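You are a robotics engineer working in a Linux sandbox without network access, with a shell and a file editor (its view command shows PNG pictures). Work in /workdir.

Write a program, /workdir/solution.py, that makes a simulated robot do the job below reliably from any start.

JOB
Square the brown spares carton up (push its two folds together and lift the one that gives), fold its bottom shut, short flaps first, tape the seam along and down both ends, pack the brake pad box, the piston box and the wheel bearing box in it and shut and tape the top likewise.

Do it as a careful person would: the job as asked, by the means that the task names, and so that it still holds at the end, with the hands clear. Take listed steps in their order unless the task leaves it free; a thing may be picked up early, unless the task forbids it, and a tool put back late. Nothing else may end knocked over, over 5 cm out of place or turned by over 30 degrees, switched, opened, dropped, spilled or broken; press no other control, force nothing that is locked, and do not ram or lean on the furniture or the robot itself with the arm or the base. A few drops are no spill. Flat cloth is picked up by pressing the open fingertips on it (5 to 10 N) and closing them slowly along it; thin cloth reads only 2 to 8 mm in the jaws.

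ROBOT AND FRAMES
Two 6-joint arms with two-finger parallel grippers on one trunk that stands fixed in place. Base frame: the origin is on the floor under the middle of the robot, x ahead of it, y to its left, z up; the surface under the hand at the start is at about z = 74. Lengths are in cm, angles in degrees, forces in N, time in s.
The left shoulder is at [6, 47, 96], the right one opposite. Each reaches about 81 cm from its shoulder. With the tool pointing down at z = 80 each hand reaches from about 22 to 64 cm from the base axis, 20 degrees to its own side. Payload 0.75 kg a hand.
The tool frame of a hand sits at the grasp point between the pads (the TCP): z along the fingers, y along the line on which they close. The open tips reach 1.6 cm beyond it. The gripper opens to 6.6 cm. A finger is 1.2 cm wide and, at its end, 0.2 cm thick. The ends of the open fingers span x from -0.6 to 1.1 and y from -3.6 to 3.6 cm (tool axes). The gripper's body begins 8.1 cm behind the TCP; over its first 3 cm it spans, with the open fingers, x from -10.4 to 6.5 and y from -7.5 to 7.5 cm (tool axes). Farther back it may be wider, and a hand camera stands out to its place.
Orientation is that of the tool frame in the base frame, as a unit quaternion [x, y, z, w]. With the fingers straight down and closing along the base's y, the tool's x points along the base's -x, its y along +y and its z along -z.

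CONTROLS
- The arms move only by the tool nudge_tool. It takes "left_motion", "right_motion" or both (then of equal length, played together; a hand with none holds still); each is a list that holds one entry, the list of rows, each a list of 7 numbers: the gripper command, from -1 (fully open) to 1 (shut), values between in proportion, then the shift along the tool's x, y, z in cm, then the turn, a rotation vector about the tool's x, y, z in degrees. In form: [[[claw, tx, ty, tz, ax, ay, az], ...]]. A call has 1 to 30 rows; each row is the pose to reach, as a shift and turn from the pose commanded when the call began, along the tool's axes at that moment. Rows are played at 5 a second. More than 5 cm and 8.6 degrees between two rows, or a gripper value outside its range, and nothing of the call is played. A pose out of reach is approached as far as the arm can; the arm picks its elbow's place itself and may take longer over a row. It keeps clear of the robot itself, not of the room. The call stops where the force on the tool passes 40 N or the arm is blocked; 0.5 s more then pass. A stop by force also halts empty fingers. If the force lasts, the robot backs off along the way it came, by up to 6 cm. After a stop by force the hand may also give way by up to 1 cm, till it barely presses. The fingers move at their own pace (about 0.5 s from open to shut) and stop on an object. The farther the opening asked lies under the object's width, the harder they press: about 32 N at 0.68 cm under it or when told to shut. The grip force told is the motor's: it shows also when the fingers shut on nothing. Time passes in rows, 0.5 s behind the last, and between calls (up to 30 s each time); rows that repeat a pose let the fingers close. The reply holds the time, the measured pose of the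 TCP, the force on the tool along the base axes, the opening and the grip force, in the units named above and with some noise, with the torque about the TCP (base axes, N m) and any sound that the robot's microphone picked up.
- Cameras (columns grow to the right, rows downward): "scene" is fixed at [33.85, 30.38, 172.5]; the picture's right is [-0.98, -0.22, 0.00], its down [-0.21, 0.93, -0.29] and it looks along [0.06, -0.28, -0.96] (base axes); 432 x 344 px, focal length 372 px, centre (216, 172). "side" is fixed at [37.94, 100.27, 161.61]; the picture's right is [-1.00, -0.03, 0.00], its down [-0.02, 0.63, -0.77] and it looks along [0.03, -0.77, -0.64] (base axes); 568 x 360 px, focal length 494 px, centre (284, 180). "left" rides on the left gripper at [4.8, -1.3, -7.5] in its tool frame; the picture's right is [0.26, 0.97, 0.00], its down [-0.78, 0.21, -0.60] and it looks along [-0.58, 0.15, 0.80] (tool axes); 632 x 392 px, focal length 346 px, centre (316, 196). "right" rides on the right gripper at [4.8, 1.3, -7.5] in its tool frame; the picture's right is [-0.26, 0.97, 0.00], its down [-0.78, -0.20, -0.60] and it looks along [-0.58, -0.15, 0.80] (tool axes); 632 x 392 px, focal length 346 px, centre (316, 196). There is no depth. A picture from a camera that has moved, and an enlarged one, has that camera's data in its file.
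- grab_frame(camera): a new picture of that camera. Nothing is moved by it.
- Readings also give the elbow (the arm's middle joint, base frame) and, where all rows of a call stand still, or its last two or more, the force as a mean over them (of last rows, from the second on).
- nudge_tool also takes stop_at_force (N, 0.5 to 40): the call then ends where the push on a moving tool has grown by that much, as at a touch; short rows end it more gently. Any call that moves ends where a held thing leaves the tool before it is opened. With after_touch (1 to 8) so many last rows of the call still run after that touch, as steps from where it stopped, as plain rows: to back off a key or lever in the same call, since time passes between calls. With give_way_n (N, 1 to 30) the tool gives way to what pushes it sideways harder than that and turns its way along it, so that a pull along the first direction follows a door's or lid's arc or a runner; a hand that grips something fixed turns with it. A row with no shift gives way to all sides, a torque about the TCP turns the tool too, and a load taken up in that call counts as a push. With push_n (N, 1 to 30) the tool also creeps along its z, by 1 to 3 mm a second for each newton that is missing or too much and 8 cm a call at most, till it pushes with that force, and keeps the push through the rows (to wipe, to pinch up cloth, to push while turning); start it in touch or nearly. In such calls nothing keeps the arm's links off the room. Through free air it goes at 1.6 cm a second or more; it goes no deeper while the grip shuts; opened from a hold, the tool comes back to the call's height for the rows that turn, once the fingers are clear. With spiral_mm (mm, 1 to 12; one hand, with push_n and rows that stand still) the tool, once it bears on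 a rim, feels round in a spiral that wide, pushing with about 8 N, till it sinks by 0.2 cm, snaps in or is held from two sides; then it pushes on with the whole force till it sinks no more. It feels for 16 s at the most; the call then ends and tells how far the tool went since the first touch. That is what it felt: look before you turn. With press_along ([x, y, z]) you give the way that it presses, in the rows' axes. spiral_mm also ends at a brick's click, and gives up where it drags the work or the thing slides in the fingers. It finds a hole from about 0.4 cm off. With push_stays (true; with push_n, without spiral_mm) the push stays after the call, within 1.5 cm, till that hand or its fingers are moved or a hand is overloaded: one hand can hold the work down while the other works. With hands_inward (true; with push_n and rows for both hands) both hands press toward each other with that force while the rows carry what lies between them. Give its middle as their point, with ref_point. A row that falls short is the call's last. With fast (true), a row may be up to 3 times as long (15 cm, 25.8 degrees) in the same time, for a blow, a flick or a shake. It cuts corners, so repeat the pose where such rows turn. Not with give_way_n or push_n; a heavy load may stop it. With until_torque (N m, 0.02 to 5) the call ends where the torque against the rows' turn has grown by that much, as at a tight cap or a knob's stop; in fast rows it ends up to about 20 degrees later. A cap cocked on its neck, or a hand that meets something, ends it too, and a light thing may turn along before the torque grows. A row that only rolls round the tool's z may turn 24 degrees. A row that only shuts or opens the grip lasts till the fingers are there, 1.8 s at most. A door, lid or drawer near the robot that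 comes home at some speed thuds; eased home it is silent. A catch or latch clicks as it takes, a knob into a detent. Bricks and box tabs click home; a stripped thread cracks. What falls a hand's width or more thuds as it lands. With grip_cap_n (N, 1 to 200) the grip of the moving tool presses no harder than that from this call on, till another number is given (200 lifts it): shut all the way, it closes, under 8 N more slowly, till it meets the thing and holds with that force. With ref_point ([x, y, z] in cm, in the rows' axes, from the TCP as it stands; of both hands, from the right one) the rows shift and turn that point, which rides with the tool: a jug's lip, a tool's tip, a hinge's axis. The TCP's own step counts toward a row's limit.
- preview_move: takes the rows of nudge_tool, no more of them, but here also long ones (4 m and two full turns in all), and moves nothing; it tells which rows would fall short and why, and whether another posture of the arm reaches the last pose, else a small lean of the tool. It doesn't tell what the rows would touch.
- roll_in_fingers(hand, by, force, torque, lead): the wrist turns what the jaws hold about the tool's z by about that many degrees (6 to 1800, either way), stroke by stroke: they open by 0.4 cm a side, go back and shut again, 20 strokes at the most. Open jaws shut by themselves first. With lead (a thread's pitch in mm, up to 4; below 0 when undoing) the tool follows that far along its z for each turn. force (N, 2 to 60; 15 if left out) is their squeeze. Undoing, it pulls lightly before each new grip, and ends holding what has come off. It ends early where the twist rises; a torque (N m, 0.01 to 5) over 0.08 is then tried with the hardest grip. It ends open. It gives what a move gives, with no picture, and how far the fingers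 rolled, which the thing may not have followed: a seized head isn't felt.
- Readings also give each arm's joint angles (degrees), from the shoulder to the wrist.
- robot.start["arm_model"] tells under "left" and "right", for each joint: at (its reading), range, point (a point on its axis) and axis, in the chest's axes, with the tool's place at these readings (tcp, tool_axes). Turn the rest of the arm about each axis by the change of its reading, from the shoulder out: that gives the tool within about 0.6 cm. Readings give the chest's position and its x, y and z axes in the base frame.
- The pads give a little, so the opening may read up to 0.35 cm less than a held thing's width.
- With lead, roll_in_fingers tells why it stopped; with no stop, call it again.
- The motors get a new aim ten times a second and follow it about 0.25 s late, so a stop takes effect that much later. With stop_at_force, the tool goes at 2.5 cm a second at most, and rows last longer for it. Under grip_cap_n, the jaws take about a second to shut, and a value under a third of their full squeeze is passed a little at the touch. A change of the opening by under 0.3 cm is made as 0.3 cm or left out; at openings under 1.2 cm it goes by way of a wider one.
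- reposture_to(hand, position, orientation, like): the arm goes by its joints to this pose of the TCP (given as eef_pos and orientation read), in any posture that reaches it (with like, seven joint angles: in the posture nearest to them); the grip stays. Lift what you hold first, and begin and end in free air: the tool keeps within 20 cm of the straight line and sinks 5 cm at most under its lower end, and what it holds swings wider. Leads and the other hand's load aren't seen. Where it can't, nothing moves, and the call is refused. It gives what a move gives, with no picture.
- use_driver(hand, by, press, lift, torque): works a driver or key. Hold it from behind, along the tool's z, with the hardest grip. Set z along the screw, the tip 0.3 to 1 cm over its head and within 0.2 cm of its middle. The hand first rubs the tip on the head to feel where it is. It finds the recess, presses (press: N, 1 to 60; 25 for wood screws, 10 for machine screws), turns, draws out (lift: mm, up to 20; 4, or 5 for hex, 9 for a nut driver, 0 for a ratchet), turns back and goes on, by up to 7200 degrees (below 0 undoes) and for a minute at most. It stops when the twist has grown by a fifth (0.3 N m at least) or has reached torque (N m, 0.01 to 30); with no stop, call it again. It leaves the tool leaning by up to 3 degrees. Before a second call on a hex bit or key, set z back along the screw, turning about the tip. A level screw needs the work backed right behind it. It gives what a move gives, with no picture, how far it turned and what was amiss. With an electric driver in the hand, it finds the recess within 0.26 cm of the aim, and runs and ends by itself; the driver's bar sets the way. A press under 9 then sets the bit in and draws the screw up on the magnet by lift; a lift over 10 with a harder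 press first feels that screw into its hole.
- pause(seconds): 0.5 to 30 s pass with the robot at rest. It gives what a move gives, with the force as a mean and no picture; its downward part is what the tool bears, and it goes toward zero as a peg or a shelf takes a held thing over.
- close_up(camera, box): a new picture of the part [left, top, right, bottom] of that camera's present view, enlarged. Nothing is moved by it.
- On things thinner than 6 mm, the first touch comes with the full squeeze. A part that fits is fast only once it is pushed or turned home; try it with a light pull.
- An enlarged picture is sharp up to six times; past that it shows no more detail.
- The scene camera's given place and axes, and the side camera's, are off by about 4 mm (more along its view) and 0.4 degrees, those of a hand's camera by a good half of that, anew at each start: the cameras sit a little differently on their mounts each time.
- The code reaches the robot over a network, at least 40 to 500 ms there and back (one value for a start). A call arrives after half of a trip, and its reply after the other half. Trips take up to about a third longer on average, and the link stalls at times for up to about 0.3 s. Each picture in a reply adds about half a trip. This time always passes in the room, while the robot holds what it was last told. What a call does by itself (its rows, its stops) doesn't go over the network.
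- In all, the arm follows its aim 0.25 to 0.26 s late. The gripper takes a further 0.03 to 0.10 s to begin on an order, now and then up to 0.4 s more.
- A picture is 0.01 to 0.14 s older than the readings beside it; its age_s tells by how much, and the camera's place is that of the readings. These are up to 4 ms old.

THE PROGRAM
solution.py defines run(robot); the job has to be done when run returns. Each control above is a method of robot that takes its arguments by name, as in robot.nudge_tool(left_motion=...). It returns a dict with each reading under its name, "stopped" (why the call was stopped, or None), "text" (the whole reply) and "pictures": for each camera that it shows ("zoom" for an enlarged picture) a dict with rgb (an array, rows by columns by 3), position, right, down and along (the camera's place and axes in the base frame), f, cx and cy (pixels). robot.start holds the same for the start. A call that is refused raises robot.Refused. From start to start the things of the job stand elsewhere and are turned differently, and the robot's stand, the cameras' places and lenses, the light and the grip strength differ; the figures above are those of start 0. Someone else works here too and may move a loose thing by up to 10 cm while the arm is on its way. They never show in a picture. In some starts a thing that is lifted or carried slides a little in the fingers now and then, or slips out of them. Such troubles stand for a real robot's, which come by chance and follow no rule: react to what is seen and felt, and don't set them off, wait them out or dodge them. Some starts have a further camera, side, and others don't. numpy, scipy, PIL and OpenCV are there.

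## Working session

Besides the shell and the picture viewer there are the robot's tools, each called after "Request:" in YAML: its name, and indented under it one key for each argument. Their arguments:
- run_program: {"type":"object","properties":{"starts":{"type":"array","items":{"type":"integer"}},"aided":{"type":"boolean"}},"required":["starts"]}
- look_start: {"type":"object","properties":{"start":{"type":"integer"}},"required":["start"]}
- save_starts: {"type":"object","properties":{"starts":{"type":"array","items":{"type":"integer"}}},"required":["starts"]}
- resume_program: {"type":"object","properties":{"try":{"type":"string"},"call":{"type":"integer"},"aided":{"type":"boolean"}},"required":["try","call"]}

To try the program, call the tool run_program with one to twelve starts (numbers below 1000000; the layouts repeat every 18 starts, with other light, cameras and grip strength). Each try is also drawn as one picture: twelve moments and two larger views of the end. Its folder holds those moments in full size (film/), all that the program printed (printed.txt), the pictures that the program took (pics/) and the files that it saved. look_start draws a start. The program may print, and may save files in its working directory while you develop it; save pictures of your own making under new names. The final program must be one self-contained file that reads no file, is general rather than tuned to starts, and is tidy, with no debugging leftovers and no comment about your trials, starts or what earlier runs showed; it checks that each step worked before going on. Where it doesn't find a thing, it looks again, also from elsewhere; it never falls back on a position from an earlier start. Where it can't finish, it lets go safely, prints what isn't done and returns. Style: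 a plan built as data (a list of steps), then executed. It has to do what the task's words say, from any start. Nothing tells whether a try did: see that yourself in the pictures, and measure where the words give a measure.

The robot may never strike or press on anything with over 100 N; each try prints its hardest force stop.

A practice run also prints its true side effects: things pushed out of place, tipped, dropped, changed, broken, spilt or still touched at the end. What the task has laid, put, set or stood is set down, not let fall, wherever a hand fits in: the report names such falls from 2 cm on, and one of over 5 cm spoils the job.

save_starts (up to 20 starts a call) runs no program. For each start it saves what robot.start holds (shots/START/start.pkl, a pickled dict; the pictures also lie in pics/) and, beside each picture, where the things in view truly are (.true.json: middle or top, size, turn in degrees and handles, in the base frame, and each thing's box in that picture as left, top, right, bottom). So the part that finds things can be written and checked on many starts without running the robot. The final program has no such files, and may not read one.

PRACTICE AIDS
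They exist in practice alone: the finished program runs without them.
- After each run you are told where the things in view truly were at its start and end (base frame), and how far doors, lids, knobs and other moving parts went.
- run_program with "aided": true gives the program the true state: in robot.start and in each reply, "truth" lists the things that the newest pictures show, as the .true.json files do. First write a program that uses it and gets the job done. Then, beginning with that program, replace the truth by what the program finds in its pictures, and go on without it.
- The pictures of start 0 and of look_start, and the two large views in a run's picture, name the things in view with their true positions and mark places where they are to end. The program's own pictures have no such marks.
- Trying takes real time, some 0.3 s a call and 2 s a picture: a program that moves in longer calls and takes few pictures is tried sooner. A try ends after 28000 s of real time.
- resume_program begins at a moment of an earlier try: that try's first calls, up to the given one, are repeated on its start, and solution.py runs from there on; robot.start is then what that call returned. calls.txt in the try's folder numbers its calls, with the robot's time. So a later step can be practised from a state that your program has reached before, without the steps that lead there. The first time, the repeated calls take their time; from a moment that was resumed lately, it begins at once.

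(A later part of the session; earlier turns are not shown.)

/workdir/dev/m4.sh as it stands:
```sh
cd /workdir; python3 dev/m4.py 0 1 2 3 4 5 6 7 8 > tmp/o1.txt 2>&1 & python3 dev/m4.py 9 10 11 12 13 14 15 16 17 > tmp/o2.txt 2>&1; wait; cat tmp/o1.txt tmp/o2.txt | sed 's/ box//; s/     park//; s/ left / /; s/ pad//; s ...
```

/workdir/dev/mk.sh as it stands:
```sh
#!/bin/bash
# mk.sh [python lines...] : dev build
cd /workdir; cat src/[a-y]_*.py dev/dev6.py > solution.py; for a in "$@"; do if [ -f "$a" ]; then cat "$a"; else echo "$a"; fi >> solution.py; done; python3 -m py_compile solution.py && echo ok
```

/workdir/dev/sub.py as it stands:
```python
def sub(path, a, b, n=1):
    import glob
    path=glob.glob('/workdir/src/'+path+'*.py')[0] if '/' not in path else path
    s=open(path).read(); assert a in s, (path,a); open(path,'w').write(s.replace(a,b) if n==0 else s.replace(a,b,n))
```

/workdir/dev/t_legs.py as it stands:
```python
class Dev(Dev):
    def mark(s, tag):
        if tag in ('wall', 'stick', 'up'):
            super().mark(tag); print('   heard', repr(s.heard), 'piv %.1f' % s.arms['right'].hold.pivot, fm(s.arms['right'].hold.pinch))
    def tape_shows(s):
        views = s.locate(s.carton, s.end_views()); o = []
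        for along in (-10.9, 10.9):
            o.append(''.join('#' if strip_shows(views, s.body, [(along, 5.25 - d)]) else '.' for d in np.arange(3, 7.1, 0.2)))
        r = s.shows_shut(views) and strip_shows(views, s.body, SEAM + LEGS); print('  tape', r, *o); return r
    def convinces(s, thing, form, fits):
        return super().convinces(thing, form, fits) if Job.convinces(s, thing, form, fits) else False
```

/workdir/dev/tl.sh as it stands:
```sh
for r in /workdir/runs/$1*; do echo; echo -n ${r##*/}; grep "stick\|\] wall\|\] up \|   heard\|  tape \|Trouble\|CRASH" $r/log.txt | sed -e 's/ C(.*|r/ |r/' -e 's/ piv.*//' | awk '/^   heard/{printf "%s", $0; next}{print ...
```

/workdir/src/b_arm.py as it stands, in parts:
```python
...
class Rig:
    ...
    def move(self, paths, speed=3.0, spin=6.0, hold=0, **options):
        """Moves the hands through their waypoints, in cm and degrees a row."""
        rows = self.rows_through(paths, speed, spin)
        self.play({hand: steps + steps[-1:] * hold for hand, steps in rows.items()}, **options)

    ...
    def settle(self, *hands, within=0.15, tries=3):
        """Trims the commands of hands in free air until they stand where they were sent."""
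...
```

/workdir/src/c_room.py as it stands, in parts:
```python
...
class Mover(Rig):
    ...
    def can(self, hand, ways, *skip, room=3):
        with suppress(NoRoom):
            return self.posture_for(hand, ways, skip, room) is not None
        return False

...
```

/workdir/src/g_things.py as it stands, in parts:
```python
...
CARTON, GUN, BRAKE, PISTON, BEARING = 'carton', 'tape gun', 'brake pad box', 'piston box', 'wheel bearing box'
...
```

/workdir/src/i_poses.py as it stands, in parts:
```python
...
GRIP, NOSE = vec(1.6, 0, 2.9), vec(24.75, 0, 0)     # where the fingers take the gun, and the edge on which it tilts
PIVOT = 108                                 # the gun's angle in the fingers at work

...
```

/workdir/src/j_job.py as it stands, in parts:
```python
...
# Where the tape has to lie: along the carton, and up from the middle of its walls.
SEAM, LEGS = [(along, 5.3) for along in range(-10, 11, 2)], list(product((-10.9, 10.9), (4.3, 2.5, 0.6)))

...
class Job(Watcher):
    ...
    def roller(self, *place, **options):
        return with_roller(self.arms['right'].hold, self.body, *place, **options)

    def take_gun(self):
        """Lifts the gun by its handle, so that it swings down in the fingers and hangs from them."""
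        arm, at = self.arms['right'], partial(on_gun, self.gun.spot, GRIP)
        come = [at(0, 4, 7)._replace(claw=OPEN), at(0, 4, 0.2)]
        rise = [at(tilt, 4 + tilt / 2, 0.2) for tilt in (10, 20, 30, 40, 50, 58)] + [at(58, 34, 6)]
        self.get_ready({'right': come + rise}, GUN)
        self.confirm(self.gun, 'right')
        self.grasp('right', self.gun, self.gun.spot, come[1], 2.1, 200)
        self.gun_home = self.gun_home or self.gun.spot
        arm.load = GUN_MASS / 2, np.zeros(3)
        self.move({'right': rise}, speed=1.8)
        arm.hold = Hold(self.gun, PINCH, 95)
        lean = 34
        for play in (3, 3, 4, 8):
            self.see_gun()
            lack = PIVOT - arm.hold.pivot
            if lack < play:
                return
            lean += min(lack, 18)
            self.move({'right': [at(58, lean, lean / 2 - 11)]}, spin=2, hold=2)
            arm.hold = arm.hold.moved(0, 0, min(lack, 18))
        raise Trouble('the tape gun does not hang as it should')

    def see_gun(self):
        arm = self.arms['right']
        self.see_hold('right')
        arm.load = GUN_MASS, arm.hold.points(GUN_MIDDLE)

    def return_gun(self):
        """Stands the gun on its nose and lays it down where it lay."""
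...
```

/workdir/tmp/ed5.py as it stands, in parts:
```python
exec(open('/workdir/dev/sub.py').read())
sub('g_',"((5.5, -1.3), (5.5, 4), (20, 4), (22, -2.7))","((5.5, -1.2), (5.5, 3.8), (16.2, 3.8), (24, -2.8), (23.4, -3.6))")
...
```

```bash
cd /workdir && cat runs/148_start117/log.txt | cut -c1-190 | sed -n 1,22p; cat dev/dev6.py | head -90
```

```text
resumed 743.0 742.8
== 5 [743.0] tape its bottom
  [762] v67 confirm carton 299/102430 err(-0.21 -0.04 -0.89)
  [784] v69 ok carton (90 85 90 90) (40.3 -15.9 -100.7) err(-0.16 0.12 0.33) mis 0.007 firm 1586 next (90 85 28 90) -23 W(90) b(90 90 90 90) t(0 0 -1 6)
  [784] v69 confirm brake  0/1880 err(-0.16 -0.06 0.70)
  [784] v69 confirm piston 0/1745 err(-0.13 -0.09 -1.00)
  [784] v69 confirm wheel  0/0 err(-0.01 -0.13 -0.96)
  rule out {'back': 28} 1250
  rule out {'back': 51} 534
  [783.5] shut C(40.5 -16.1 86.6) y-101 W(90) b(90 90 90 90) t(0 0 -1 6) |l e(-0.7 -0.4 0.3) F(0 -5 23)
  [790] v70 confirm tape g 267/36558 err(-0.31 -0.04 -0.33)
  [800] v71 hold tape g (-0.1 -0.1 6.7 -0.6 0.0) mis 0.013 w 2.17 err(0.3 -0.1 -0.0) piv 101.7 true 105.4
  [802] v72 hold tape g (0.4 -0.2 -2.0 0.3 0.1) mis 0.022 w 2.17 err(-0.1 -0.2 -0.3) piv 106.0 true 107.0
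  [813] v73 hold tape g (0.3 0.1 0.3 1.4 0.1) mis 0.026 w 2.17 err(0.1 0.1 -0.4) piv 106.3 true 107.2
  [820.1] wall roller(-13.3 -0.0 -5.8) slant 12 C(40.3 -16.1 86.6) y-101 W(90) b(90 90 90 90) t(0 0 -1 5) |l e(-0.8 -0.4 0.3) F(0 -1 23) |r e(-0.0 0.2 -0.0) F(-5 -8 -8)
   heard '' piv 106.3 (1.5 0.0 0.7)
  [827.4] stick roller(-11.9 -0.1 -5.9) slant 13 C(40.3 -16.1 86.6) y-101 W(90) b(90 90 90 90) t(0 0 -1 5) |l e(-0.8 -0.4 0.3) F(0 -1 22) |r e(-0.2 0.2 -0.3) F(-1 4 -6)
   heard '' piv 106.3 (1.5 0.0 0.7)
Trouble at "tape its bottom": the right arm cannot reach [43. -4. 87.]
   >> 838.6 ['heard=rip, snap']
  [842] v74 hold tape g (-0.5 -0.3 6.7 0.1 -0.0) mis 0.030 w 2.17 err(-0.4 -0.1 -0.4) piv 113.0 true 112.3
   >> 855.9 ['heard=rip']
# ---------------------------------------------------------------- dev helpers
import pickle, os, sys, time, traceback
from PIL import Image
np.set_printoptions(precision=2, suppress=True, linewidth=160)
_LOG = open('log.txt', 'w'); _VIEWS = open('views2.pkl', 'wb'); _print = print
def print(*a): _LOG.write(' '.join(str(x) for x in a) + '\n'); _LOG.flush()
def fm(v, n=1): return '(' + ' '.join(f'{x:.{n}f}' for x in np.ravel(v)).replace('-0 ', '0 ') + ')'
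FROM = None; MARKS = True; UNTIL = 99; KEEP = True
class Dev(Job):
    def __init__(s, robot):
        s.truth = {}; s.hist = {}; s.mem = {}; s.nview = 0; s.tag = ''; s.vlog = []; s.stepno = 0
        if FROM: robot.start['pictures'] = pickle.load(open('/workdir/shots/0/start.pkl', 'rb'))['pictures']
        super().__init__(robot)
        if FROM:
            t = robot.start['clock']; import glob; hist = min((pickle.load(open(f, 'rb')) for f in glob.glob(f'/workdir/runs/{FROM}*/state.pkl')), key=lambda h: min([abs(x - t) + sum(np.abs(a.read - s.arms[n].read).sum() for n, a in pickle.loads(h[x])['arms'].items()) for x in h if abs(x - t) < 3] + [1e9]))
            k = min(hist, key=lambda x: abs(x - t)); tr = s.truth; fresh = s.things; s.__dict__.update(pickle.loads(hist[k])); s.truth.update(tr)
            for n, th in s.things.items():
                th.__class__ = type(fresh[n]); th.colours = fresh[n].colours
                if n == CARTON and isinstance(th.form.wall, str): th.form = Form(th.form.stance, 90, *{'open': (0, 0, 0), 'front in': (85, 28, 0), 'folded': (85, 28, 28), 'pressed': (85, 51, 51), 'shut': (85, 90, 90)}[th.form.wall])
            s.hist = {a: v for a, v in hist.items() if a <= k}; print('resumed', t, k); s.take(robot.start)
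    def note(s, r):
        for t in r.get('truth', []) or []: s.truth[t['name'].replace('brown spares carton', 'C').replace('red tape', 'tape')] = dict(t, seen=getattr(s,'reply',r)['clock'])
        ex = [f'{k}={r[k]}' for k in r if 'cx and cy' not in k and not k.startswith(('stops so', 'left_', 'right_', 'chest', 'left joints', 'right joints')) and k not in ('stopped', 'text', 'clock', 'truth', 'pictures', 'arm_model', 'taken')]
        if r.get('stopped'): ex = [e[:90] for e in ex] + [h[0] + fm(r[h + '_contact_force'], 0) + fm(r[h + '_moment']) + fm(r[h + '_joint angles'], 0) + fm(r[h + '_eef_pos']) for h in HANDS]
        if ex: print('   >>', r.get('clock'), ex)
    def take(s, r):
        s.note(r); return super().take(r)
    def save(s):
        s.hist[s.reply['clock']] = pickle.dumps({k: v for k, v in s.__dict__.items() if k not in ('robot', 'reply', 'hist', 'vlog', 'last_fit')})
    def dump(s):
        pickle.dump(s.hist, open('state.pkl', 'wb'))
        if KEEP: pickle.dump(dict(bare=s.bare), _VIEWS); _VIEWS.flush()
    def snap(s, hand):
        robot = s.robot
        class Tap:
            def grab_frame(_, **k): r = robot.grab_frame(**k); s.note(r); return r
        s.robot = Tap()
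        try: v = super().snap(hand)
        finally: s.robot = robot
        f = sys._getframe(1); names = []
        while f and len(names) < 6: names.append(f.f_code.co_name); f = f.f_back
        s.tag = next((n for n in names if n in ('calibrate', 'survey', 'locate', 'confirm', 'see_hold', 'end_views')), '')
        s.nview += 1
        if KEEP and s.tag != 'calibrate': pickle.dump(dict(n=s.nview, tag=s.tag, t=s.reply['clock'], view=v, truth=dict(s.truth), blocks=dict(s.blocks), hold=s.arms[hand].hold, things={n: (t.spot, t.form) for n, t in s.things.items()}), _VIEWS); _VIEWS.flush()
        if s.tag != 'calibrate': Image.fromarray(v.rgb).save(f'v{s.nview:03d}{s.tag[:4]}{hand[0]}.jpg', quality=85)
        return v
    def pic(s, cam, name=None, box=None):
        r = s.robot.grab_frame(camera=cam) if box is None else s.robot.close_up(camera=cam, box=[int(b) for b in box]); s.note(r)
        p = r['pictures'][cam if box is None else 'zoom']
        if name: Image.fromarray(p['rgb']).save(name + '.png')
        return p
    def zoom(s, cam, Xp, half, name=None):
        p = s.mem.get(cam)
        if p is None: p = s.mem[cam] = {k: (v.shape if k == 'rgb' else v) for k, v in s.pic(cam).items()}
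        d = np.asarray(Xp) - p['position']; z = d @ p['along']; u = p['cx'] + p['f'] * (d @ p['right']) / z; v = p['cy'] + p['f'] * (d @ p['down']) / z
        H, W = p['rgb'][:2]; r = half * p['f'] / z; rw = r * W / H
        try: return s.pic(cam, name, [max(0, u - rw), max(0, v - r), min(W, u + rw), min(H, v + r)])
        except s.robot.Refused: return s.pic(cam, name)
    def true_pose(s, name):
        T = s.truth
        if name == CARTON:
            if 'C' in T and 'C back wall' in T: return (vec(*T['C']['centre']) + T['C back wall']['centre']) / 2, T['C']['yaw']
        elif name in T: return vec(*(T[name]['handles'][0] if name == GUN else T[name]['centre'])), T[name]['yaw']
    def flaps(s):
        T = s.truth; o = 'W' + fm([T['C ' + k]['now'] for k in ('left wall', 'right wall') if 'C ' + k in T][:1], 0)
        for e in ('bottom', 'top'): o += ' ' + e[0] + fm([T.get(f'C {k} {e} flap', {'now': np.nan})['now'] for k in ('left', 'right', 'front', 'back')], 0)
        return o if 'C' in T else ''
    def convinces(s, thing, form, fits):
        ok = super().convinces(thing, form, fits); f = fits[form]; tp = s.true_pose(thing.name)
        e = '' if tp is None else 'err' + fm([*(f.values[:2] - tp[0][:2]), wrap(f.values[2] - tp[1], 180)], 2)
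        rest = sorted((g.best - f.best, k) for k, g in fits.items() if k != form)[-1:]
        print(f"  [{s.reply['clock']:.0f}] v{s.nview} {'ok ' if ok else 'NO '}{thing.name[:6]} {fm(form[1:], 0) if thing.name == CARTON else '' if form == thing.form else form} {fm(f.values)} {e} mis {f.misfit:.3f} firm {f.firmness((.6, .6, 4)):.0f}",
              *[f'next {fm(k[1:], 0)} {d:.0f} {s.flaps()}' for d, k in rest if thing.name == CARTON])
        return ok
    def dissent(s, thing, views):
        wrong, seen = super().dissent(thing, views)
        tp = s.true_pose(thing.name); e = '' if tp is None else 'err' + fm([*(thing.spot.middle - tp[0])[:2], wrap(heading(thing.spot.along) - tp[1], 180)], 2)
        print(f"  [{s.reply['clock']:.0f}] v{s.nview} confirm {thing.name[:6]} {wrong}/{seen} {e}"); return wrong, seen
    def see_hold(s, hand):
        try: return super().see_hold(hand)
        finally:
            a = s.arms[hand]; f = s.__dict__.get('last_fit'); p, R = a.pose; n = a.hold.thing.name; o = ''
            if n in s.truth:
                t = s.truth[n]; own = vec(0, 0, 2.9) if n == GUN else vec(0, 0, a.hold.thing.form[2] / 2); tp = s.true_pose(n)[0]
                o = 'err' + fm(a.hold.points(own) - R.T @ (tp - p))
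                if n == GUN: d = R.T @ (vec(*t['centre']) - tp); o += f' piv {a.hold.pivot:.1f} true {heading((-d[0], d[2])):.1f}'
            if f: print(f"  [{s.reply['clock']:.0f}] v{s.nview} hold {n[:6]} {fm(f.values)} mis {f.misfit:.3f} w {s.width(hand)} {o}")
    def locate(s, thing, more=()):
        v = super().locate(thing, more)
        if not any(a.hold or a.force.any() for a in s.arms.values()): s.save()
```

```bash
cd /workdir && sed -n 60,148p src/c_room.py; grep -h "stick\|   heard\|\] up " runs/147*/log.txt runs/148*/log.txt | sed -e 's/ C(.*|r/ |r/' | cut -c1-130
```

```text
        def free(q):
            need = min(margin, *(gap - 0.15 + 0.08 * np.abs((q - end) * JOINT_COST).max() for end, gap in ends))
            return clearance(q) > need

        def free_between(a, b):
            count = math.ceil(np.abs((b - a) * JOINT_COST).max() / 1.2) + 1
            return all(free(a + k / count * (b - a)) for k in self.dice.permutation(count))

        nodes = [arm.aim, goal]
        for q in (arm.aim, goal):
            p, R = arm.pose_of(q)
            for back, up in ((0, 5), (0, 12), (0, 22), (5, 0), (5, 10)):
                near = arm.nearest(p - back * R[:, 2] + up * Z, R, q)
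                if near is not None and arm.room(near) > 3 and free(near):
                    nodes.append(near)
        blocked, known = set(), set()
        for spread in (15, 25, 35, 50):
            for share in self.dice.random(60):
                q = arm.aim + share * (goal - arm.aim) + spread * self.dice.normal(size=6) - vec(0, 15, 0, 0, 0, 0)
                if arm.room(q) > 5 and arm.links(q)[1][3, 0] > 14 and free(q):
                    nodes.append(q)
            cost = 8 + np.linalg.norm((np.array(nodes)[:, None] - nodes) * JOINT_COST, axis=2)
            while True:
                for a, b in blocked:
                    cost[a, b] = cost[b, a] = 0
                before, path = dijkstra(cost, indices=0, return_predecessors=True)[1], [1]
                while path[-1] > 0:
                    path.append(before[path[-1]])
                if path[-1] < 0:
                    break
                for a, b in zip(path, path[1:]):
                    if (a, b) not in known:
                        (known if free_between(nodes[a], nodes[b]) else blocked).add((a, b))
                    if (a, b) in blocked:
                        break
                else:
                    return [nodes[k] for k in path[-2::-1]]
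        raise NoRoom(f'no free way for the {hand} arm')

    def travel(self, hand, goal, claw=None):
        """Takes an arm through free air to the given joint angles."""
        arm = self.arms[hand]
        arm.claw = arm.claw if claw is None else claw
        for _ in range(3):
            with suppress(FellShort):
                self.glide(hand, self.route(hand, goal), 3.0 if arm.hold else 5.0)
                if np.abs(arm.joints - goal).max() < 8:
                    return
            self.resync(arm)
        raise Trouble(f'the {hand} arm did not reach its posture')

    def posture_for(self, hand, ways, skip=(), room=0):
        """The joint angles at the first waypoint from which the arm gets best through all of them."""
        arm, first, options = self.arms[hand], ways[0], []
        clearance = self.gauge(hand, (*skip, *HANDS), first.claw)
        for q in arm.postures(first.p - (0 if first.at is None else first.R @ first.at), first.R):
            try:
                path = np.array([q] + [row[0] for row in self.rows_through({hand: ways}, 2, 6, q)[hand]])
            except NoRoom:
                continue
            left, jump = min(map(arm.room, path)), np.abs(np.diff(path, axis=0)).max()
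            if left > room and jump < 25 and min(map(clearance, path)) > -0.5:
                options.append((np.abs((q - arm.aim) * JOINT_COST).sum() + 30 * (max(0, 12 - left) + max(0, jump - 12)), q))
        if not options:
            raise NoRoom(f'the {hand} arm has no room at {np.round(first.p)}')
        return min(options, key=lambda option: option[0])[1]

    def can(self, hand, ways, *skip, room=3):
        with suppress(NoRoom):
            return self.posture_for(hand, ways, skip, room) is not None
        return False

    def get_ready(self, paths, *skip):
        """Takes each hand to its first waypoint, in a posture that suits the rest."""
        goals = {hand: self.posture_for(hand, ways, skip) for hand, ways in paths.items()}
        self.make_way(*next(iter(goals.items())))
        for hand, ways in paths.items():
            self.travel(hand, goals[hand], ways[0].claw)
        self.settle(*paths)

    def make_way(self, hand, goal):
        """Draws the other hand back if it is idle and near the given joint angles of this one."""
        arm, other = self.arms[hand], self.arms[OTHER[hand]]
        if not other.force.any() and between(balls_of(arm, goal, OPEN), balls_of(other, other.aim, other.claw)) < 8:
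            self.stand_back(other.name)

    def stand_back(self, hand):
        self.travel(hand, self.posture_for(hand, [Way(vec(32, 30 * SIDES[hand], 104), leaning(X, 15))]))
   heard '' piv 107.1 (1.6 0.0 0.7)
  [826.2] stick roller(-11.9 -0.2 -6.6) slant 13 |r e(-0.1 0.2 -0.3) F(-4 0 -10)
   heard '' piv 107.1 (1.6 0.0 0.7)
  [828.4] stick roller(-11.9 -0.2 -6.5) slant 13 |r e(-0.2 0.0 -0.5) F(-3 1 -10)
   heard '' piv 107.1 (1.6 0.0 0.7)
  [830.6] stick roller(-11.9 -0.1 -6.2) slant 13 |r e(-0.2 -0.3 -0.5) F(-4 1 -10)
   heard '' piv 107.1 (1.6 0.0 0.7)
  [836.0] up roller(-12.1 0.3 -2.0) slant 23 |r e(0.3 -0.4 0.1) F(7 13 0)
   heard 'rip, rip, rip' piv 107.1 (1.6 0.0 0.7)
   heard 'ripsnap' piv 106.5 (1.5 0.0 0.7)
  [1499.0] stick roller(-12.1 -0.1 -6.6) slant 14 |r e(-0.3 0.1 -0.5) F(-3 3 -7)
   heard 'rip' piv 106.5 (1.5 0.0 0.7)
  [1504.6] up roller(-12.2 0.4 -2.0) slant 23 |r e(0.1 -0.3 -0.1) F(6 12 -3)
   heard 'ripsnap, rip, rip' piv 106.5 (1.5 0.0 0.7)
   heard '' piv 122.1 (1.1 0.0 1.0)
  [757.1] stick roller(-12.0 -0.0 -6.7) slant 13 |r e(-0.1 0.5 -0.5) F(-1 2 -8)
   heard '' piv 122.1 (1.1 0.0 1.0)
  [759.8] stick roller(-12.0 0.2 -6.3) slant 13 |r e(-0.1 0.6 -0.4) F(-2 3 -8)
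   heard '' piv 122.1 (1.1 0.0 1.0)
  [762.5] stick roller(-12.0 -0.1 -6.1) slant 13 |r e(-0.1 0.6 -0.5) F(-1 3 -8)
   heard '' piv 122.1 (1.1 0.0 1.0)
  [768.3] up roller(-12.0 0.2 -1.9) slant 23 |r e(0.2 -0.2 0.0) F(5 12 -2)
   heard 'rip, rip, rip' piv 122.1 (1.1 0.0 1.0)
   heard 'ripsnapthud' piv 110.3 (1.3 0.0 1.1)
  [1691.2] stick roller(-11.8 -0.5 -5.8) slant 13 |r e(-0.2 0.6 -0.2) F(-1 4 -7)
   heard 'rip' piv 110.3 (1.3 0.0 1.1)
  [1697.2] up roller(-12.0 -0.4 -1.4) slant 23 |r e(-0.0 0.1 0.1) F(5 11 -3)
   heard 'ripsnap, rip, rip, rip' piv 110.3 (1.3 0.0 1.1)
   heard '' piv 106.3 (1.5 0.0 0.7)
  [827.4] stick roller(-11.9 -0.1 -5.9) slant 13 |r e(-0.2 0.2 -0.3) F(-1 4 -6)
   heard '' piv 106.3 (1.5 0.0 0.7)
   heard 'rip, snaprip' piv 106.8 (1.4 0.0 0.7)
   heard '' piv 106.3 (1.3 0.0 0.7)
  [1200.5] stick roller(-11.9 0.2 -5.8) slant 13 |r e(0.2 0.1 -0.2) F(-2 2 -8)
   heard '' piv 106.3 (1.3 0.0 0.7)
   heard 'rip, snap' piv 106.7 (1.3 0.0 0.7)
  [1420.8] stick roller(-11.9 -0.1 -5.8) slant 13 |r e(0.0 0.1 -0.3) F(-4 0 -9)
   heard '' piv 106.7 (1.3 0.0 0.7)
   heard '' piv 109.2 (1.3 0.0 0.8)
  [1643.0] stick roller(-11.9 0.5 -5.6) slant 13 |r e(0.1 0.1 0.1) F(-3 2 -8)
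   heard '' piv 109.2 (1.3 0.0 0.8)
  [1645.3] stick roller(-12.0 0.2 -5.3) slant 14 |r e(0.1 -0.1 -0.1) F(-4 0 -10)
   heard 'rip' piv 109.2 (1.3 0.0 0.8)
  [1650.7] up roller(-12.0 1.0 -1.7) slant 23 |r e(0.6 -0.5 0.5) F(6 12 0)
   heard 'riprip, rip' piv 109.2 (1.3 0.0 0.8)
   heard 'ripsnap' piv 107.1 (1.4 0.0 0.5)
  [2307.8] stick roller(-12.1 0.4 -4.7) slant 14 |r e(0.3 0.1 -0.1) F(-2 2 -7)
   heard 'rip' piv 107.1 (1.4 0.0 0.5)
  [2313.0] up roller(-12.2 0.5 -1.5) slant 23 |r e(0.4 -0.2 0.2) F(5 11 -3)
   heard 'riprip, rip' piv 107.1 (1.4 0.0 0.5)
```

```bash
cd /workdir && python3 - <<'E'
exec(open('/workdir/dev/sub.py').read())
sub('j_','''        self.see_gun()
        self.move({'right': [roller(-14.2, -1, 28), roller(-13.2, -depth, 13)]}, speed=1.5)
        self.settle('right')
        self.mark('wall')
        self.heard = ''
        self.move({'right': [roller(-11.85, -depth, 13), roller(-11.85, 0.2 - depth, 13, (4, 0))]}, speed=0.4)
        for rise, push in ((0.4, 7.5), (0.8, 8.5), (1.2, 9.5)):
            self.move({'right': [roller(-11.85, rise - depth, 13, (push, 0))]}, speed=0.4, hold=4)
            self.mark('stick')
            if 'rip' in self.heard:
                break
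        self.move({'right': [roller(-11.85, -3.3, 17, (6.5, 1.5)), roller(-11.85, -1.6, 22, (5.5, 1.5))]}, speed=0.4)
''','''        self.see_gun()
        slant = next((slant for slant in range(13, 18)
                      if self.can('right', [roller(-11.85, 1.2 - depth, slant, (9.5, 0))], CARTON, room=8)), 18)
        self.move({'right': [roller(-14.2, -1, 28), roller(-13.2, -depth, slant)]}, speed=1.5)
        self.settle('right')
        self.mark('wall')
        self.heard = ''
        self.move({'right': [roller(-11.85, -depth, slant), roller(-11.85, 0.2 - depth, slant, (4, 0))]}, speed=0.4)
        for rise, push in ((0.4, 7.5), (0.8, 8.5), (1.2, 9.5)):
            self.move({'right': [roller(-11.85, rise - depth, slant, (push, 0))]}, speed=0.4, hold=4)
            self.mark('stick')
            if 'rip' in self.heard:
                break
        self.move({'right': [roller(-11.85, -3.3, 18, (6.5, 1.5)), roller(-11.85, -1.6, 22, (5.5, 1.5))]}, speed=0.4)
''')
sub('i_','PIVOT = 108 ','PIVOT = 111 ')
E
bash dev/mk.sh dev/t_legs.py "FROM='147_start117'" "UNTIL=5"; grep -n "UNTIL" dev/dev6.py; cat dev/m4.py | head -30
```

```text
ok
8:FROM = None; MARKS = True; UNTIL = 99; KEEP = True
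116:    while b.stepno < min(len(PLAN), UNTIL):
# offline: whole plan on the 18 layouts from truth (generic leaflet)
exec(open('/workdir/dev/mock3.py').read())
for k in map(int,sys.argv[1:]):
    T={}
    for f in glob.glob(f'/workdir/shots/{k}/pics/*.true.json'):
        j=json.load(open(f)); j=j if isinstance(j,list) else j.get('things',j)
        for t in j: T[t['name']]=t
    b=Mock(Fake(k)); b.quiet=True; del b.blocks['unknown']; b.blocks['leaflet']=[Block(vec(72,-11.6,87.3),turn(Y,28),vec(0.4,21,15))]
    c=T.get('brown spares carton'); sp=spot_at(*c['centre'][:2],c['yaw'],74) if c else spot_at(36,-10,-90,74)
    b.put(b.carton,Spot(sp.at(7.5),sp.along)); b.put(b.gun,spot_at(*{6:(35,-65.2),8:(30,-55.2),14:(30,-55.2)}.get(k,(35,-45.2)),0,74))
    for n in BOXES: b.put(b.things[n],spot_at(*T[n]['centre'][:2],T[n]['yaw'],74))
    for t in b.things.values(): t.fresh=True
    b.bare[18:,:110]=True; t=time.time(); print(k); ok=play(b); print('  ',ok,round(time.time()-t))
```

```bash
cd /workdir && bash dev/mk.sh dev/t_legs.py "FROM='147_start117'" "UNTIL=6"
```

```text
ok
```

Request:
resume_program:
  try: "147_start117"
  call: 289
  aided: true

```text
start 117: the program ran to its end; ended at 943 s after 82 calls; force stops 0; side effects: none; picture: runs/149_start117/film.png
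truly, at the start (base frame, cm): brown spares carton middle [40.0, -13.2, 74.2], turned -70.0 degrees; brake pad box middle [30.5, 5.8, 75.5], turned 48.0 degrees; brown spares carton inside top [35.8, -14.8, 81.8], turned -70.0 degrees; piston box middle [57.3, -0.1, 76.6], turned 83.0 degrees; wheel bearing box middle [43.9, 7.1, 75.4], turned -151.0 degrees; brown spares carton back wall middle [45.2, -27.3, 75.1], turned to 178.0 degrees (shut 90.0, open 0.0); brown spares carton back bottom flap middle [36.8, -30.4, 75.1], turned to 0.0 degrees (shut 90.0, open 0.0); brown spares carton right bottom flap middle [38.2, -33.1, 74.4], turned to -0.0 degrees (shut 90.0, open 0.0); brown spares carton right wall middle [46.2, -30.2, 74.4], turned to 2.0 degrees (shut 90.0, open 0.0); brown spares carton left wall middle [38.9, -10.4, 74.8], turned to 2.0 degrees (shut 90.0, open 0.0); brown spares carton left top flap middle [46.9, -7.5, 74.8], turned to 0.0 degrees (shut 90.0, open 0.0); brown spares carton back top flap middle [53.5, -24.2, 75.1], turned to 0.0 degrees (shut 90.0, open 0.0); brown spares carton left bottom flap middle [30.9, -13.4, 74.8], turned to 0.0 degrees (shut 90.0, open 0.0); brown spares carton right top flap middle [54.2, -27.2, 74.4], turned to -0.0 degrees (shut 90.0, open 0.0); brown spares carton front bottom flap middle [31.6, -16.3, 74.2], turned to 0.0 degrees (shut 90.0, open 0.0); brown spares carton front top flap middle [48.3, -10.2, 74.2], turned to 0.0 degrees (shut 90.0, open 0.0)
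truly, at the end (base frame, cm): brown spares carton middle [32.6, -14.5, 86.6], turned -101.0 degrees; brake pad box middle [30.2, 18.3, 75.5], turned -90.0 degrees; brown spares carton inside top [40.1, -16.0, 91.1], turned -101.0 degrees; piston box middle [62.2, 10.2, 76.6], turned -30.0 degrees; wheel bearing box middle [52.1, 18.2, 75.4], turned 120.0 degrees; brown spares carton right bottom flap middle [38.8, -22.8, 91.3], turned to 90.0 degrees (shut 90.0, open 0.0); brown spares carton front bottom flap middle [36.3, -15.3, 91.7], turned to 90.3 degrees (shut 90.0, open 0.0); brown spares carton left bottom flap middle [41.5, -9.3, 91.3], turned to 90.0 degrees (shut 90.0, open 0.0); brown spares carton back bottom flap middle [43.9, -16.8, 91.7], turned to 90.3 degrees (shut 90.0, open 0.0); brown spares carton right wall middle [38.1, -26.5, 86.6], turned to 89.9 degrees (shut 90.0, open 0.0); brown spares carton left wall middle [42.2, -5.5, 86.6], turned to 89.9 degrees (shut 90.0, open 0.0); brown spares carton back wall middle [47.7, -17.5, 86.6], turned to 90.1 degrees (shut 90.0, open 0.0); brown spares carton right top flap middle [38.0, -26.5, 78.2], turned to -0.0 degrees (shut 90.0, open 0.0); brown spares carton left top flap middle [42.2, -5.5, 78.2], turned to 0.0 degrees (shut 90.0, open 0.0); brown spares carton front top flap middle [32.5, -14.5, 77.8], turned to -1.0 degrees (shut 90.0, open 0.0); brown spares carton back top flap middle [47.6, -17.5, 77.8], turned to 1.8 degrees (shut 90.0, open 0.0)
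truly, parts that move: brown spares carton back wall turns from 90 (shut) to 0 (open) degrees: 178 at the start, 90.1 to 178 on the way, 90.1 at the end; brown spares carton back bottom flap turns from 90 (shut) to 0 (open) degrees: 0 at the start, 0 to 90.3 on the way, 90.3 at the end; brown spares carton right bottom flap turns from 90 (shut) to 0 (open) degrees: -0 at the start, -0 to 90.1 on the way, 90 at the end; brown spares carton right wall turns from 90 (shut) to 0 (open) degrees: 2 at the start, 2 to 89.9 on the way, 89.9 at the end; brown spares carton left wall turns from 90 (shut) to 0 (open) degrees: 2 at the start, 2 to 89.9 on the way, 89.9 at the end; brown spares carton left top flap turns from 90 (shut) to 0 (open) degrees: 0 at the start, 0 to 0 on the way, 0 at the end; brown spares carton back top flap turns from 90 (shut) to 0 (open) degrees: 0 at the start, 0 to 4.2 on the way, 1.8 at the end; brown spares carton left bottom flap turns from 90 (shut) to 0 (open) degrees: 0 at the start, 0 to 90.1 on the way, 90 at the end
reached step 6 of 13
```

```bash
cd /workdir; bash dev/tl.sh 149; echo; grep "hold tape\|\] top\|\] edge\|\] off\|\] over\|\] down\|heard=" runs/149*/log.txt | sed -e 's/ C(.*|r/ |r/' | cut -c1-150
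```

```text
149_start117
  [814.8] wall roller(-13.2 0.3 -5.9) slant 14 |r e(0.2 -0.0 0.0) F(7 9 0)   heard ''
  [822.1] stick roller(-12.0 -0.3 -5.9) slant 14 |r e(-0.2 0.1 -0.3) F(-4 1 -9)   heard ''
  [824.5] stick roller(-12.0 -0.3 -5.6) slant 14 |r e(-0.2 -0.1 -0.4) F(-4 0 -10)   heard ''
  [826.9] stick roller(-11.9 -0.3 -5.2) slant 14 |r e(-0.3 -0.3 -0.5) F(-4 1 -10)   heard 'rip'
  [831.6] up roller(-12.1 0.5 -2.0) slant 23 |r e(0.3 -0.5 0.2) F(6 11 0)   heard 'riprip, rip'
  tape True ##############....... ##############.......

  [798] v71 hold tape g (-0.0 -0.4 13.2 -0.5 0.1) mis 0.034 w 2.17 err(-0.1 -0.2 -0.3) piv 108.2 true 108.9
  [808] v72 hold tape g (0.3 0.1 -0.3 1.6 0.1) mis 0.030 w 2.17 err(0.0 0.1 -0.4) piv 107.9 true 108.1
   >> 826.9 ['heard=rip']
   >> 831.6 ['heard=rip, rip']
   >> 838.8 ['heard=rip']
   >> 844.3 ['heard=rip']
   >> 851.1 ['heard=rip, rip, rip']
   >> 854.4 ['heard=rip, rip']
   >> 864.7 ['heard=rip']
   >> 874.5 ['heard=rip']
   >> 876.8 ['heard=rip']
   >> 883.3 ['heard=snap']
  [894] v73 hold tape g (-0.4 -0.3 10.8 0.3 0.0) mis 0.005 w 2.17 err(-0.4 -0.2 -0.3) piv 118.7 true 118.7
```

```bash
cd /workdir && python3 - <<'E'
exec(open('/workdir/dev/sub.py').read())
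sub('j_','''                      if self.can('right', [roller(-11.85, 1.2 - depth, slant, (9.5, 0))], CARTON, room=8)), 18)''','''                      if self.can('right', [roller(-11.85, 1.6 - depth, slant, (9.5, 0))], CARTON, room=6)), 18)''')
sub('j_','((0.4, 7.5), (0.8, 8.5), (1.2, 9.5)):','((0.4, 7.5), (0.8, 8.5), (1.2, 9.5), (1.6, 9.5)):')
sub('j_','roller(-11.85, -3.3, 18, (6.5, 1.5))','roller(-11.85, -3, 18, (6.5, 1.5))')
sub('j_','(4.3, 2.5, 0.6)))','(4.3, 2.6, 1, 0.6)))')
E
bash dev/mk.sh dev/t_legs.py; bash dev/m4.sh | grep -c True
```

```text
ok
18
```

Request:
run_program:
  starts: [112,118,104,107]
  aided: true

```text
start 112: the program ran to its end; ended at 1263 s after 561 calls; force stops 0; side effects: none; picture: runs/150_start112/film.png
truly, at the start (base frame, cm): brown spares carton middle [40.5, -6.9, 74.2], turned -85.0 degrees; brake pad box middle [35.1, 12.4, 75.5], turned 23.0 degrees; brown spares carton inside top [36.0, -7.3, 81.8], turned -85.0 degrees; piston box middle [50.8, 12.8, 76.6], turned 3.0 degrees; wheel bearing box middle [61.9, 7.5, 75.4], turned 135.0 degrees; brown spares carton back wall middle [41.7, -21.8, 75.1], turned to 178.0 degrees (shut 90.0, open 0.0); brown spares carton back bottom flap middle [32.9, -22.6, 75.1], turned to 0.0 degrees (shut 90.0, open 0.0); brown spares carton back top flap middle [50.6, -21.1, 75.1], turned to 0.0 degrees (shut 90.0, open 0.0); brown spares carton front bottom flap middle [31.6, -7.6, 74.2], turned to 0.0 degrees (shut 90.0, open 0.0); brown spares carton left wall middle [40.2, -3.9, 74.8], turned to 2.0 degrees (shut 90.0, open 0.0); brown spares carton left bottom flap middle [31.7, -4.6, 74.8], turned to 0.0 degrees (shut 90.0, open 0.0); brown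 spares carton front top flap middle [49.3, -6.1, 74.2], turned to 0.0 degrees (shut 90.0, open 0.0); brown spares carton left top flap middle [48.7, -3.2, 74.8], turned to 0.0 degrees (shut 90.0, open 0.0)
truly, at the end (base frame, cm): brown spares carton middle [47.0, -16.7, 79.2], turned -100.0 degrees; brake pad box middle [41.7, -11.6, 76.2], turned 26.0 degrees; brown spares carton inside top [39.4, -15.4, 74.8], turned -100.0 degrees; piston box middle [40.7, -20.0, 77.3], turned -53.0 degrees; wheel bearing box middle [41.8, -12.0, 79.1], turned -151.0 degrees; brown spares carton right top flap middle [38.2, -22.2, 83.9], turned to 90.0 degrees (shut 90.0, open 0.0); brown spares carton back top flap middle [35.6, -14.7, 84.3], turned to 90.0 degrees (shut 90.0, open 0.0); brown spares carton right wall middle [37.6, -25.9, 79.2], turned to 89.9 degrees (shut 90.0, open 0.0); brown spares carton front top flap middle [43.2, -16.0, 84.3], turned to 90.3 degrees (shut 90.0, open 0.0); brown spares carton back wall middle [31.8, -14.1, 79.2], turned to 90.1 degrees (shut 90.0, open 0.0); brown spares carton left top flap middle [40.5, -8.6, 83.9], turned to 90.0 degrees (shut 90.0, open 0.0); brown spares carton back bottom flap middle [35.6, -14.7, 74.2], turned to 90.0 degrees (shut 90.0, open 0.0); brown spares carton front bottom flap middle [43.2, -16.0, 74.2], turned to 90.0 degrees (shut 90.0, open 0.0); brown spares carton left wall middle [41.2, -4.8, 79.2], turned to 89.9 degrees (shut 90.0, open 0.0); brown spares carton left bottom flap middle [40.5, -8.6, 74.5], turned to 89.7 degrees (shut 90.0, open 0.0); red tape gun middle [48.2, -58.6, 76.9], turned -1.0 degrees
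truly, parts that move: brown spares carton back wall turns from 90 (shut) to 0 (open) degrees: 178 at the start, 45.1 to 178 on the way, 90.1 at the end; brown spares carton back bottom flap turns from 90 (shut) to 0 (open) degrees: 0 at the start, 0 to 90.4 on the way, 90 at the end; brown spares carton back top flap turns from 90 (shut) to 0 (open) degrees: 0 at the start, -2 to 90.3 on the way, 90 at the end; brown spares carton front bottom flap turns from 90 (shut) to 0 (open) degrees: 0 at the start, 0 to 90.3 on the way, 90 at the end; brown spares carton left wall turns from 90 (shut) to 0 (open) degrees: 2 at the start, 2 to 134.9 on the way, 89.9 at the end; brown spares carton left bottom flap turns from 90 (shut) to 0 (open) degrees: 0 at the start, 0 to 114.7 on the way, 89.7 at the end; brown spares carton front top flap turns from 90 (shut) to 0 (open) degrees: 0 at the start, -3.1 to 90.4 on the way, 90.3 at the end; brown spares carton left top flap turns from 90 (shut) to 0 (open) degrees: 0 at the start, 0 to 110.7 on the way, 90 at the end
reached step 13 of 13

start 118: the program ran to its end; ended at 1603 s after 581 calls; force stops 0; side effects: none; picture: runs/150_start118/film.png
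truly, at the start (base frame, cm): brake pad box middle [46.7, 5.0, 75.5], turned 10.0 degrees; brown spares carton inside top [35.3, -26.2, 81.8], turned -86.0 degrees; piston box middle [33.7, -2.1, 76.6], turned -34.0 degrees; wheel bearing box middle [60.3, -7.5, 75.4], turned -89.0 degrees; brown spares carton back bottom flap middle [32.0, -41.5, 75.1], turned to 0.0 degrees (shut 90.0, open 0.0); brown spares carton back wall middle [40.9, -40.8, 75.1], turned to 178.0 degrees (shut 90.0, open 0.0); brown spares carton front bottom flap middle [30.9, -26.6, 74.2], turned to 0.0 degrees (shut 90.0, open 0.0); brown spares carton left bottom flap middle [31.0, -23.5, 74.8], turned to 0.0 degrees (shut 90.0, open 0.0); brown spares carton left wall middle [39.5, -22.9, 74.8], turned to 2.0 degrees (shut 90.0, open 0.0); brown spares carton back top flap middle [49.7, -40.2, 75.1], turned to 0.0 degrees (shut 90.0, open 0.0); brown spares carton front top flap middle [48.6, -25.2, 74.2], turned to 0.0 degrees (shut 90.0, open 0.0); brown spares carton left top flap middle [48.0, -22.2, 74.8], turned to 0.0 degrees (shut 90.0, open 0.0); red tape gun middle [49.4, -63.5, 76.9], turned 0.0 degrees
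truly, at the end (base frame, cm): brown spares carton middle [46.9, -17.3, 79.2], turned -100.0 degrees; brake pad box middle [41.3, -12.3, 76.2], turned 26.0 degrees; brown spares carton inside top [39.3, -15.9, 74.8], turned -100.0 degrees; piston box middle [40.6, -21.1, 77.3], turned -53.0 degrees; wheel bearing box middle [41.5, -12.3, 79.1], turned -155.0 degrees; brown spares carton right top flap middle [38.0, -22.6, 83.9], turned to 90.0 degrees (shut 90.0, open 0.0); brown spares carton back top flap middle [35.5, -15.2, 84.3], turned to 90.3 degrees (shut 90.0, open 0.0); brown spares carton right wall middle [37.3, -26.4, 79.2], turned to 89.8 degrees (shut 90.0, open 0.0); brown spares carton front top flap middle [43.1, -16.6, 84.3], turned to 90.3 degrees (shut 90.0, open 0.0); brown spares carton back wall middle [31.7, -14.5, 79.2], turned to 90.2 degrees (shut 90.0, open 0.0); brown spares carton left top flap middle [40.6, -9.1, 83.9], turned to 90.0 degrees (shut 90.0, open 0.0); brown spares carton back bottom flap middle [35.5, -15.2, 74.2], turned to 90.0 degrees (shut 90.0, open 0.0); brown spares carton front bottom flap middle [43.1, -16.6, 74.2], turned to 90.0 degrees (shut 90.0, open 0.0); brown spares carton left wall middle [41.2, -5.4, 79.2], turned to 89.8 degrees (shut 90.0, open 0.0); brown spares carton left bottom flap middle [40.6, -9.1, 74.5], turned to 89.7 degrees (shut 90.0, open 0.0)
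truly, parts that move: brown spares carton back bottom flap turns from 90 (shut) to 0 (open) degrees: 0 at the start, 0 to 90.4 on the way, 90 at the end; brown spares carton back wall turns from 90 (shut) to 0 (open) degrees: 178 at the start, 45 to 178 on the way, 90.2 at the end; brown spares carton front bottom flap turns from 90 (shut) to 0 (open) degrees: 0 at the start, 0 to 90.3 on the way, 90 at the end; brown spares carton left bottom flap turns from 90 (shut) to 0 (open) degrees: 0 at the start, 0 to 112.9 on the way, 89.7 at the end; brown spares carton left wall turns from 90 (shut) to 0 (open) degrees: 2 at the start, 2 to 135 on the way, 89.8 at the end; brown spares carton back top flap turns from 90 (shut) to 0 (open) degrees: 0 at the start, -0.9 to 90.3 on the way, 90.3 at the end; brown spares carton front top flap turns from 90 (shut) to 0 (open) degrees: 0 at the start, -2.2 to 90.3 on the way, 90.3 at the end; brown spares carton left top flap turns from 90 (shut) to 0 (open) degrees: 0 at the start, 0 to 109.9 on the way, 90 at the end
reached step 13 of 13

start 104: the program ran to its end; ended at 1404 s after 597 calls; force stops 0; side effects: none; picture: runs/150_start104/film.png
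truly, at the start (base frame, cm): brown spares carton middle [38.4, -17.4, 74.2], turned -108.0 degrees; brake pad box middle [53.7, 16.2, 75.5], turned -66.0 degrees; brown spares carton inside top [34.2, -16.0, 81.8], turned -108.0 degrees; piston box middle [35.0, 5.3, 76.6], turned 135.0 degrees; wheel bearing box middle [51.8, 4.1, 75.4], turned 164.0 degrees; brown spares carton back wall middle [33.9, -31.7, 75.1], turned to 178.0 degrees (shut 90.0, open 0.0); brown spares carton back top flap middle [42.4, -34.3, 75.1], turned to 0.0 degrees (shut 90.0, open 0.0); brown spares carton left bottom flap middle [31.3, -11.9, 74.8], turned to 0.0 degrees (shut 90.0, open 0.0); brown spares carton back bottom flap middle [25.4, -29.0, 75.1], turned to 0.0 degrees (shut 90.0, open 0.0); brown spares carton left wall middle [39.4, -14.5, 74.8], turned to 2.0 degrees (shut 90.0, open 0.0); brown spares carton front bottom flap middle [30.0, -14.7, 74.2], turned to 0.0 degrees (shut 90.0, open 0.0); brown spares carton front top flap middle [46.9, -20.1, 74.2], turned to 0.0 degrees (shut 90.0, open 0.0); brown spares carton left top flap middle [47.4, -17.1, 74.8], turned to 0.0 degrees (shut 90.0, open 0.0); red tape gun middle [44.4, -53.5, 76.9], turned 0.0 degrees
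truly, at the end (base frame, cm): brown spares carton middle [46.6, -17.0, 79.2], turned -100.0 degrees; brake pad box middle [41.4, -11.9, 76.2], turned 28.0 degrees; brown spares carton inside top [39.1, -15.6, 74.8], turned -100.0 degrees; piston box middle [40.3, -20.1, 77.3], turned 127.0 degrees; wheel bearing box middle [41.4, -11.9, 79.1], turned -153.0 degrees; brown spares carton right top flap middle [37.8, -22.4, 83.9], turned to 90.0 degrees (shut 90.0, open 0.0); brown spares carton back top flap middle [35.3, -15.0, 84.3], turned to 90.3 degrees (shut 90.0, open 0.0); brown spares carton right wall middle [37.2, -26.1, 79.2], turned to 89.7 degrees (shut 90.0, open 0.0); brown spares carton front top flap middle [42.9, -16.3, 84.3], turned to 90.3 degrees (shut 90.0, open 0.0); brown spares carton back wall middle [31.5, -14.3, 79.2], turned to 90.3 degrees (shut 90.0, open 0.0); brown spares carton left top flap middle [40.3, -8.9, 83.9], turned to 90.0 degrees (shut 90.0, open 0.0); brown spares carton back bottom flap middle [35.3, -15.0, 74.2], turned to 90.0 degrees (shut 90.0, open 0.0); brown spares carton front bottom flap middle [42.9, -16.3, 74.2], turned to 90.0 degrees (shut 90.0, open 0.0); brown spares carton left wall middle [41.0, -5.1, 79.2], turned to 89.7 degrees (shut 90.0, open 0.0); brown spares carton left bottom flap middle [40.3, -8.9, 74.5], turned to 89.7 degrees (shut 90.0, open 0.0); red tape gun middle [43.5, -53.5, 76.9], turned -1.0 degrees
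truly, parts that move: brown spares carton back wall turns from 90 (shut) to 0 (open) degrees: 178 at the start, 45 to 178 on the way, 90.3 at the end; brown spares carton back top flap turns from 90 (shut) to 0 (open) degrees: 0 at the start, -1.9 to 90.3 on the way, 90.3 at the end; brown spares carton left bottom flap turns from 90 (shut) to 0 (open) degrees: 0 at the start, 0 to 114.4 on the way, 89.7 at the end; brown spares carton back bottom flap turns from 90 (shut) to 0 (open) degrees: 0 at the start, 0 to 90.3 on the way, 90 at the end; brown spares carton left wall turns from 90 (shut) to 0 (open) degrees: 2 at the start, 2 to 135 on the way, 89.7 at the end; brown spares carton front bottom flap turns from 90 (shut) to 0 (open) degrees: 0 at the start, 0 to 90.3 on the way, 90 at the end; brown spares carton front top flap turns from 90 (shut) to 0 (open) degrees: 0 at the start, -3.9 to 90.3 on the way, 90.3 at the end; brown spares carton left top flap turns from 90 (shut) to 0 (open) degrees: 0 at the start, 0 to 114.2 on the way, 90 at the end
reached step 13 of 13

start 107: the program ran to its end; ended at 2057 s after 870 calls; force stops 0; side effects: none; picture: runs/150_start107/film.png
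truly, at the start (base frame, cm): brown spares carton middle [46.5, -11.1, 74.2], turned -84.0 degrees; brake pad box middle [30.4, 4.0, 75.5], turned 178.0 degrees; brown spares carton inside top [42.0, -11.5, 81.8], turned -84.0 degrees; piston box middle [33.1, 23.8, 76.6], turned -157.0 degrees; wheel bearing box middle [46.4, 8.3, 75.4], turned 114.0 degrees; brown spares carton back bottom flap middle [39.1, -26.9, 75.1], turned to 0.0 degrees (shut 90.0, open 0.0); brown spares carton right bottom flap middle [39.7, -29.8, 74.4], turned to -0.0 degrees (shut 90.0, open 0.0); brown spares carton back wall middle [47.9, -26.0, 75.1], turned to 178.0 degrees (shut 90.0, open 0.0); brown spares carton right wall middle [48.2, -29.0, 74.4], turned to 2.0 degrees (shut 90.0, open 0.0); brown spares carton front bottom flap middle [37.6, -11.9, 74.2], turned to 0.0 degrees (shut 90.0, open 0.0); brown spares carton left bottom flap middle [37.7, -8.9, 74.8], turned to 0.0 degrees (shut 90.0, open 0.0); brown spares carton back top flap middle [56.7, -25.2, 75.1], turned to 0.0 degrees (shut 90.0, open 0.0); brown spares carton left wall middle [46.2, -8.1, 74.8], turned to 2.0 degrees (shut 90.0, open 0.0); brown spares carton right top flap middle [56.6, -28.2, 74.4], turned to -0.0 degrees (shut 90.0, open 0.0); brown spares carton front top flap middle [55.3, -10.2, 74.2], turned to 0.0 degrees (shut 90.0, open 0.0); brown spares carton left top flap middle [54.6, -7.3, 74.8], turned to 0.0 degrees (shut 90.0, open 0.0)
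truly, at the end (base frame, cm): brown spares carton middle [48.0, -18.8, 79.2], turned -103.0 degrees; brake pad box middle [42.6, -13.4, 76.2], turned -156.0 degrees; brown spares carton inside top [40.5, -17.1, 74.8], turned -103.0 degrees; piston box middle [41.6, -21.9, 77.3], turned 125.0 degrees; wheel bearing box middle [43.2, -13.5, 79.1], turned -157.0 degrees; brown spares carton right top flap middle [38.9, -23.8, 83.9], turned to 90.0 degrees (shut 90.0, open 0.0); brown spares carton back top flap middle [36.7, -16.3, 84.3], turned to 90.3 degrees (shut 90.0, open 0.0); brown spares carton right wall middle [38.1, -27.5, 79.2], turned to 89.7 degrees (shut 90.0, open 0.0); brown spares carton front top flap middle [44.2, -17.9, 84.3], turned to 90.3 degrees (shut 90.0, open 0.0); brown spares carton back wall middle [33.0, -15.4, 79.2], turned to 90.3 degrees (shut 90.0, open 0.0); brown spares carton left top flap middle [42.0, -10.4, 83.9], turned to 90.0 degrees (shut 90.0, open 0.0); brown spares carton back bottom flap middle [36.7, -16.3, 74.2], turned to 90.0 degrees (shut 90.0, open 0.0); brown spares carton front bottom flap middle [44.2, -17.9, 74.2], turned to 90.0 degrees (shut 90.0, open 0.0); brown spares carton left wall middle [42.8, -6.7, 79.2], turned to 89.7 degrees (shut 90.0, open 0.0); brown spares carton left bottom flap middle [42.0, -10.4, 74.5], turned to 89.7 degrees (shut 90.0, open 0.0); red tape gun middle [42.8, -53.2, 76.9], turned -1.0 degrees
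truly, parts that move: brown spares carton back bottom flap turns from 90 (shut) to 0 (open) degrees: 0 at the start, 0 to 90.4 on the way, 90 at the end; brown spares carton right bottom flap turns from 90 (shut) to 0 (open) degrees: -0 at the start, -0 to 109.2 on the way, 89.7 at the end; brown spares carton back wall turns from 90 (shut) to 0 (open) degrees: 178 at the start, 45.9 to 178 on the way, 90.3 at the end; brown spares carton right wall turns from 90 (shut) to 0 (open) degrees: 2 at the start, 2 to 134.1 on the way, 89.7 at the end; brown spares carton front bottom flap turns from 90 (shut) to 0 (open) degrees: 0 at the start, 0 to 90.3 on the way, 90 at the end; brown spares carton left bottom flap turns from 90 (shut) to 0 (open) degrees: 0 at the start, 0 to 110.1 on the way, 89.7 at the end; brown spares carton back top flap turns from 90 (shut) to 0 (open) degrees: 0 at the start, -1 to 90.3 on the way, 90.3 at the end; brown spares carton left wall turns from 90 (shut) to 0 (open) degrees: 2 at the start, 2 to 134.1 on the way, 89.7 at the end
reached step 13 of 13
```

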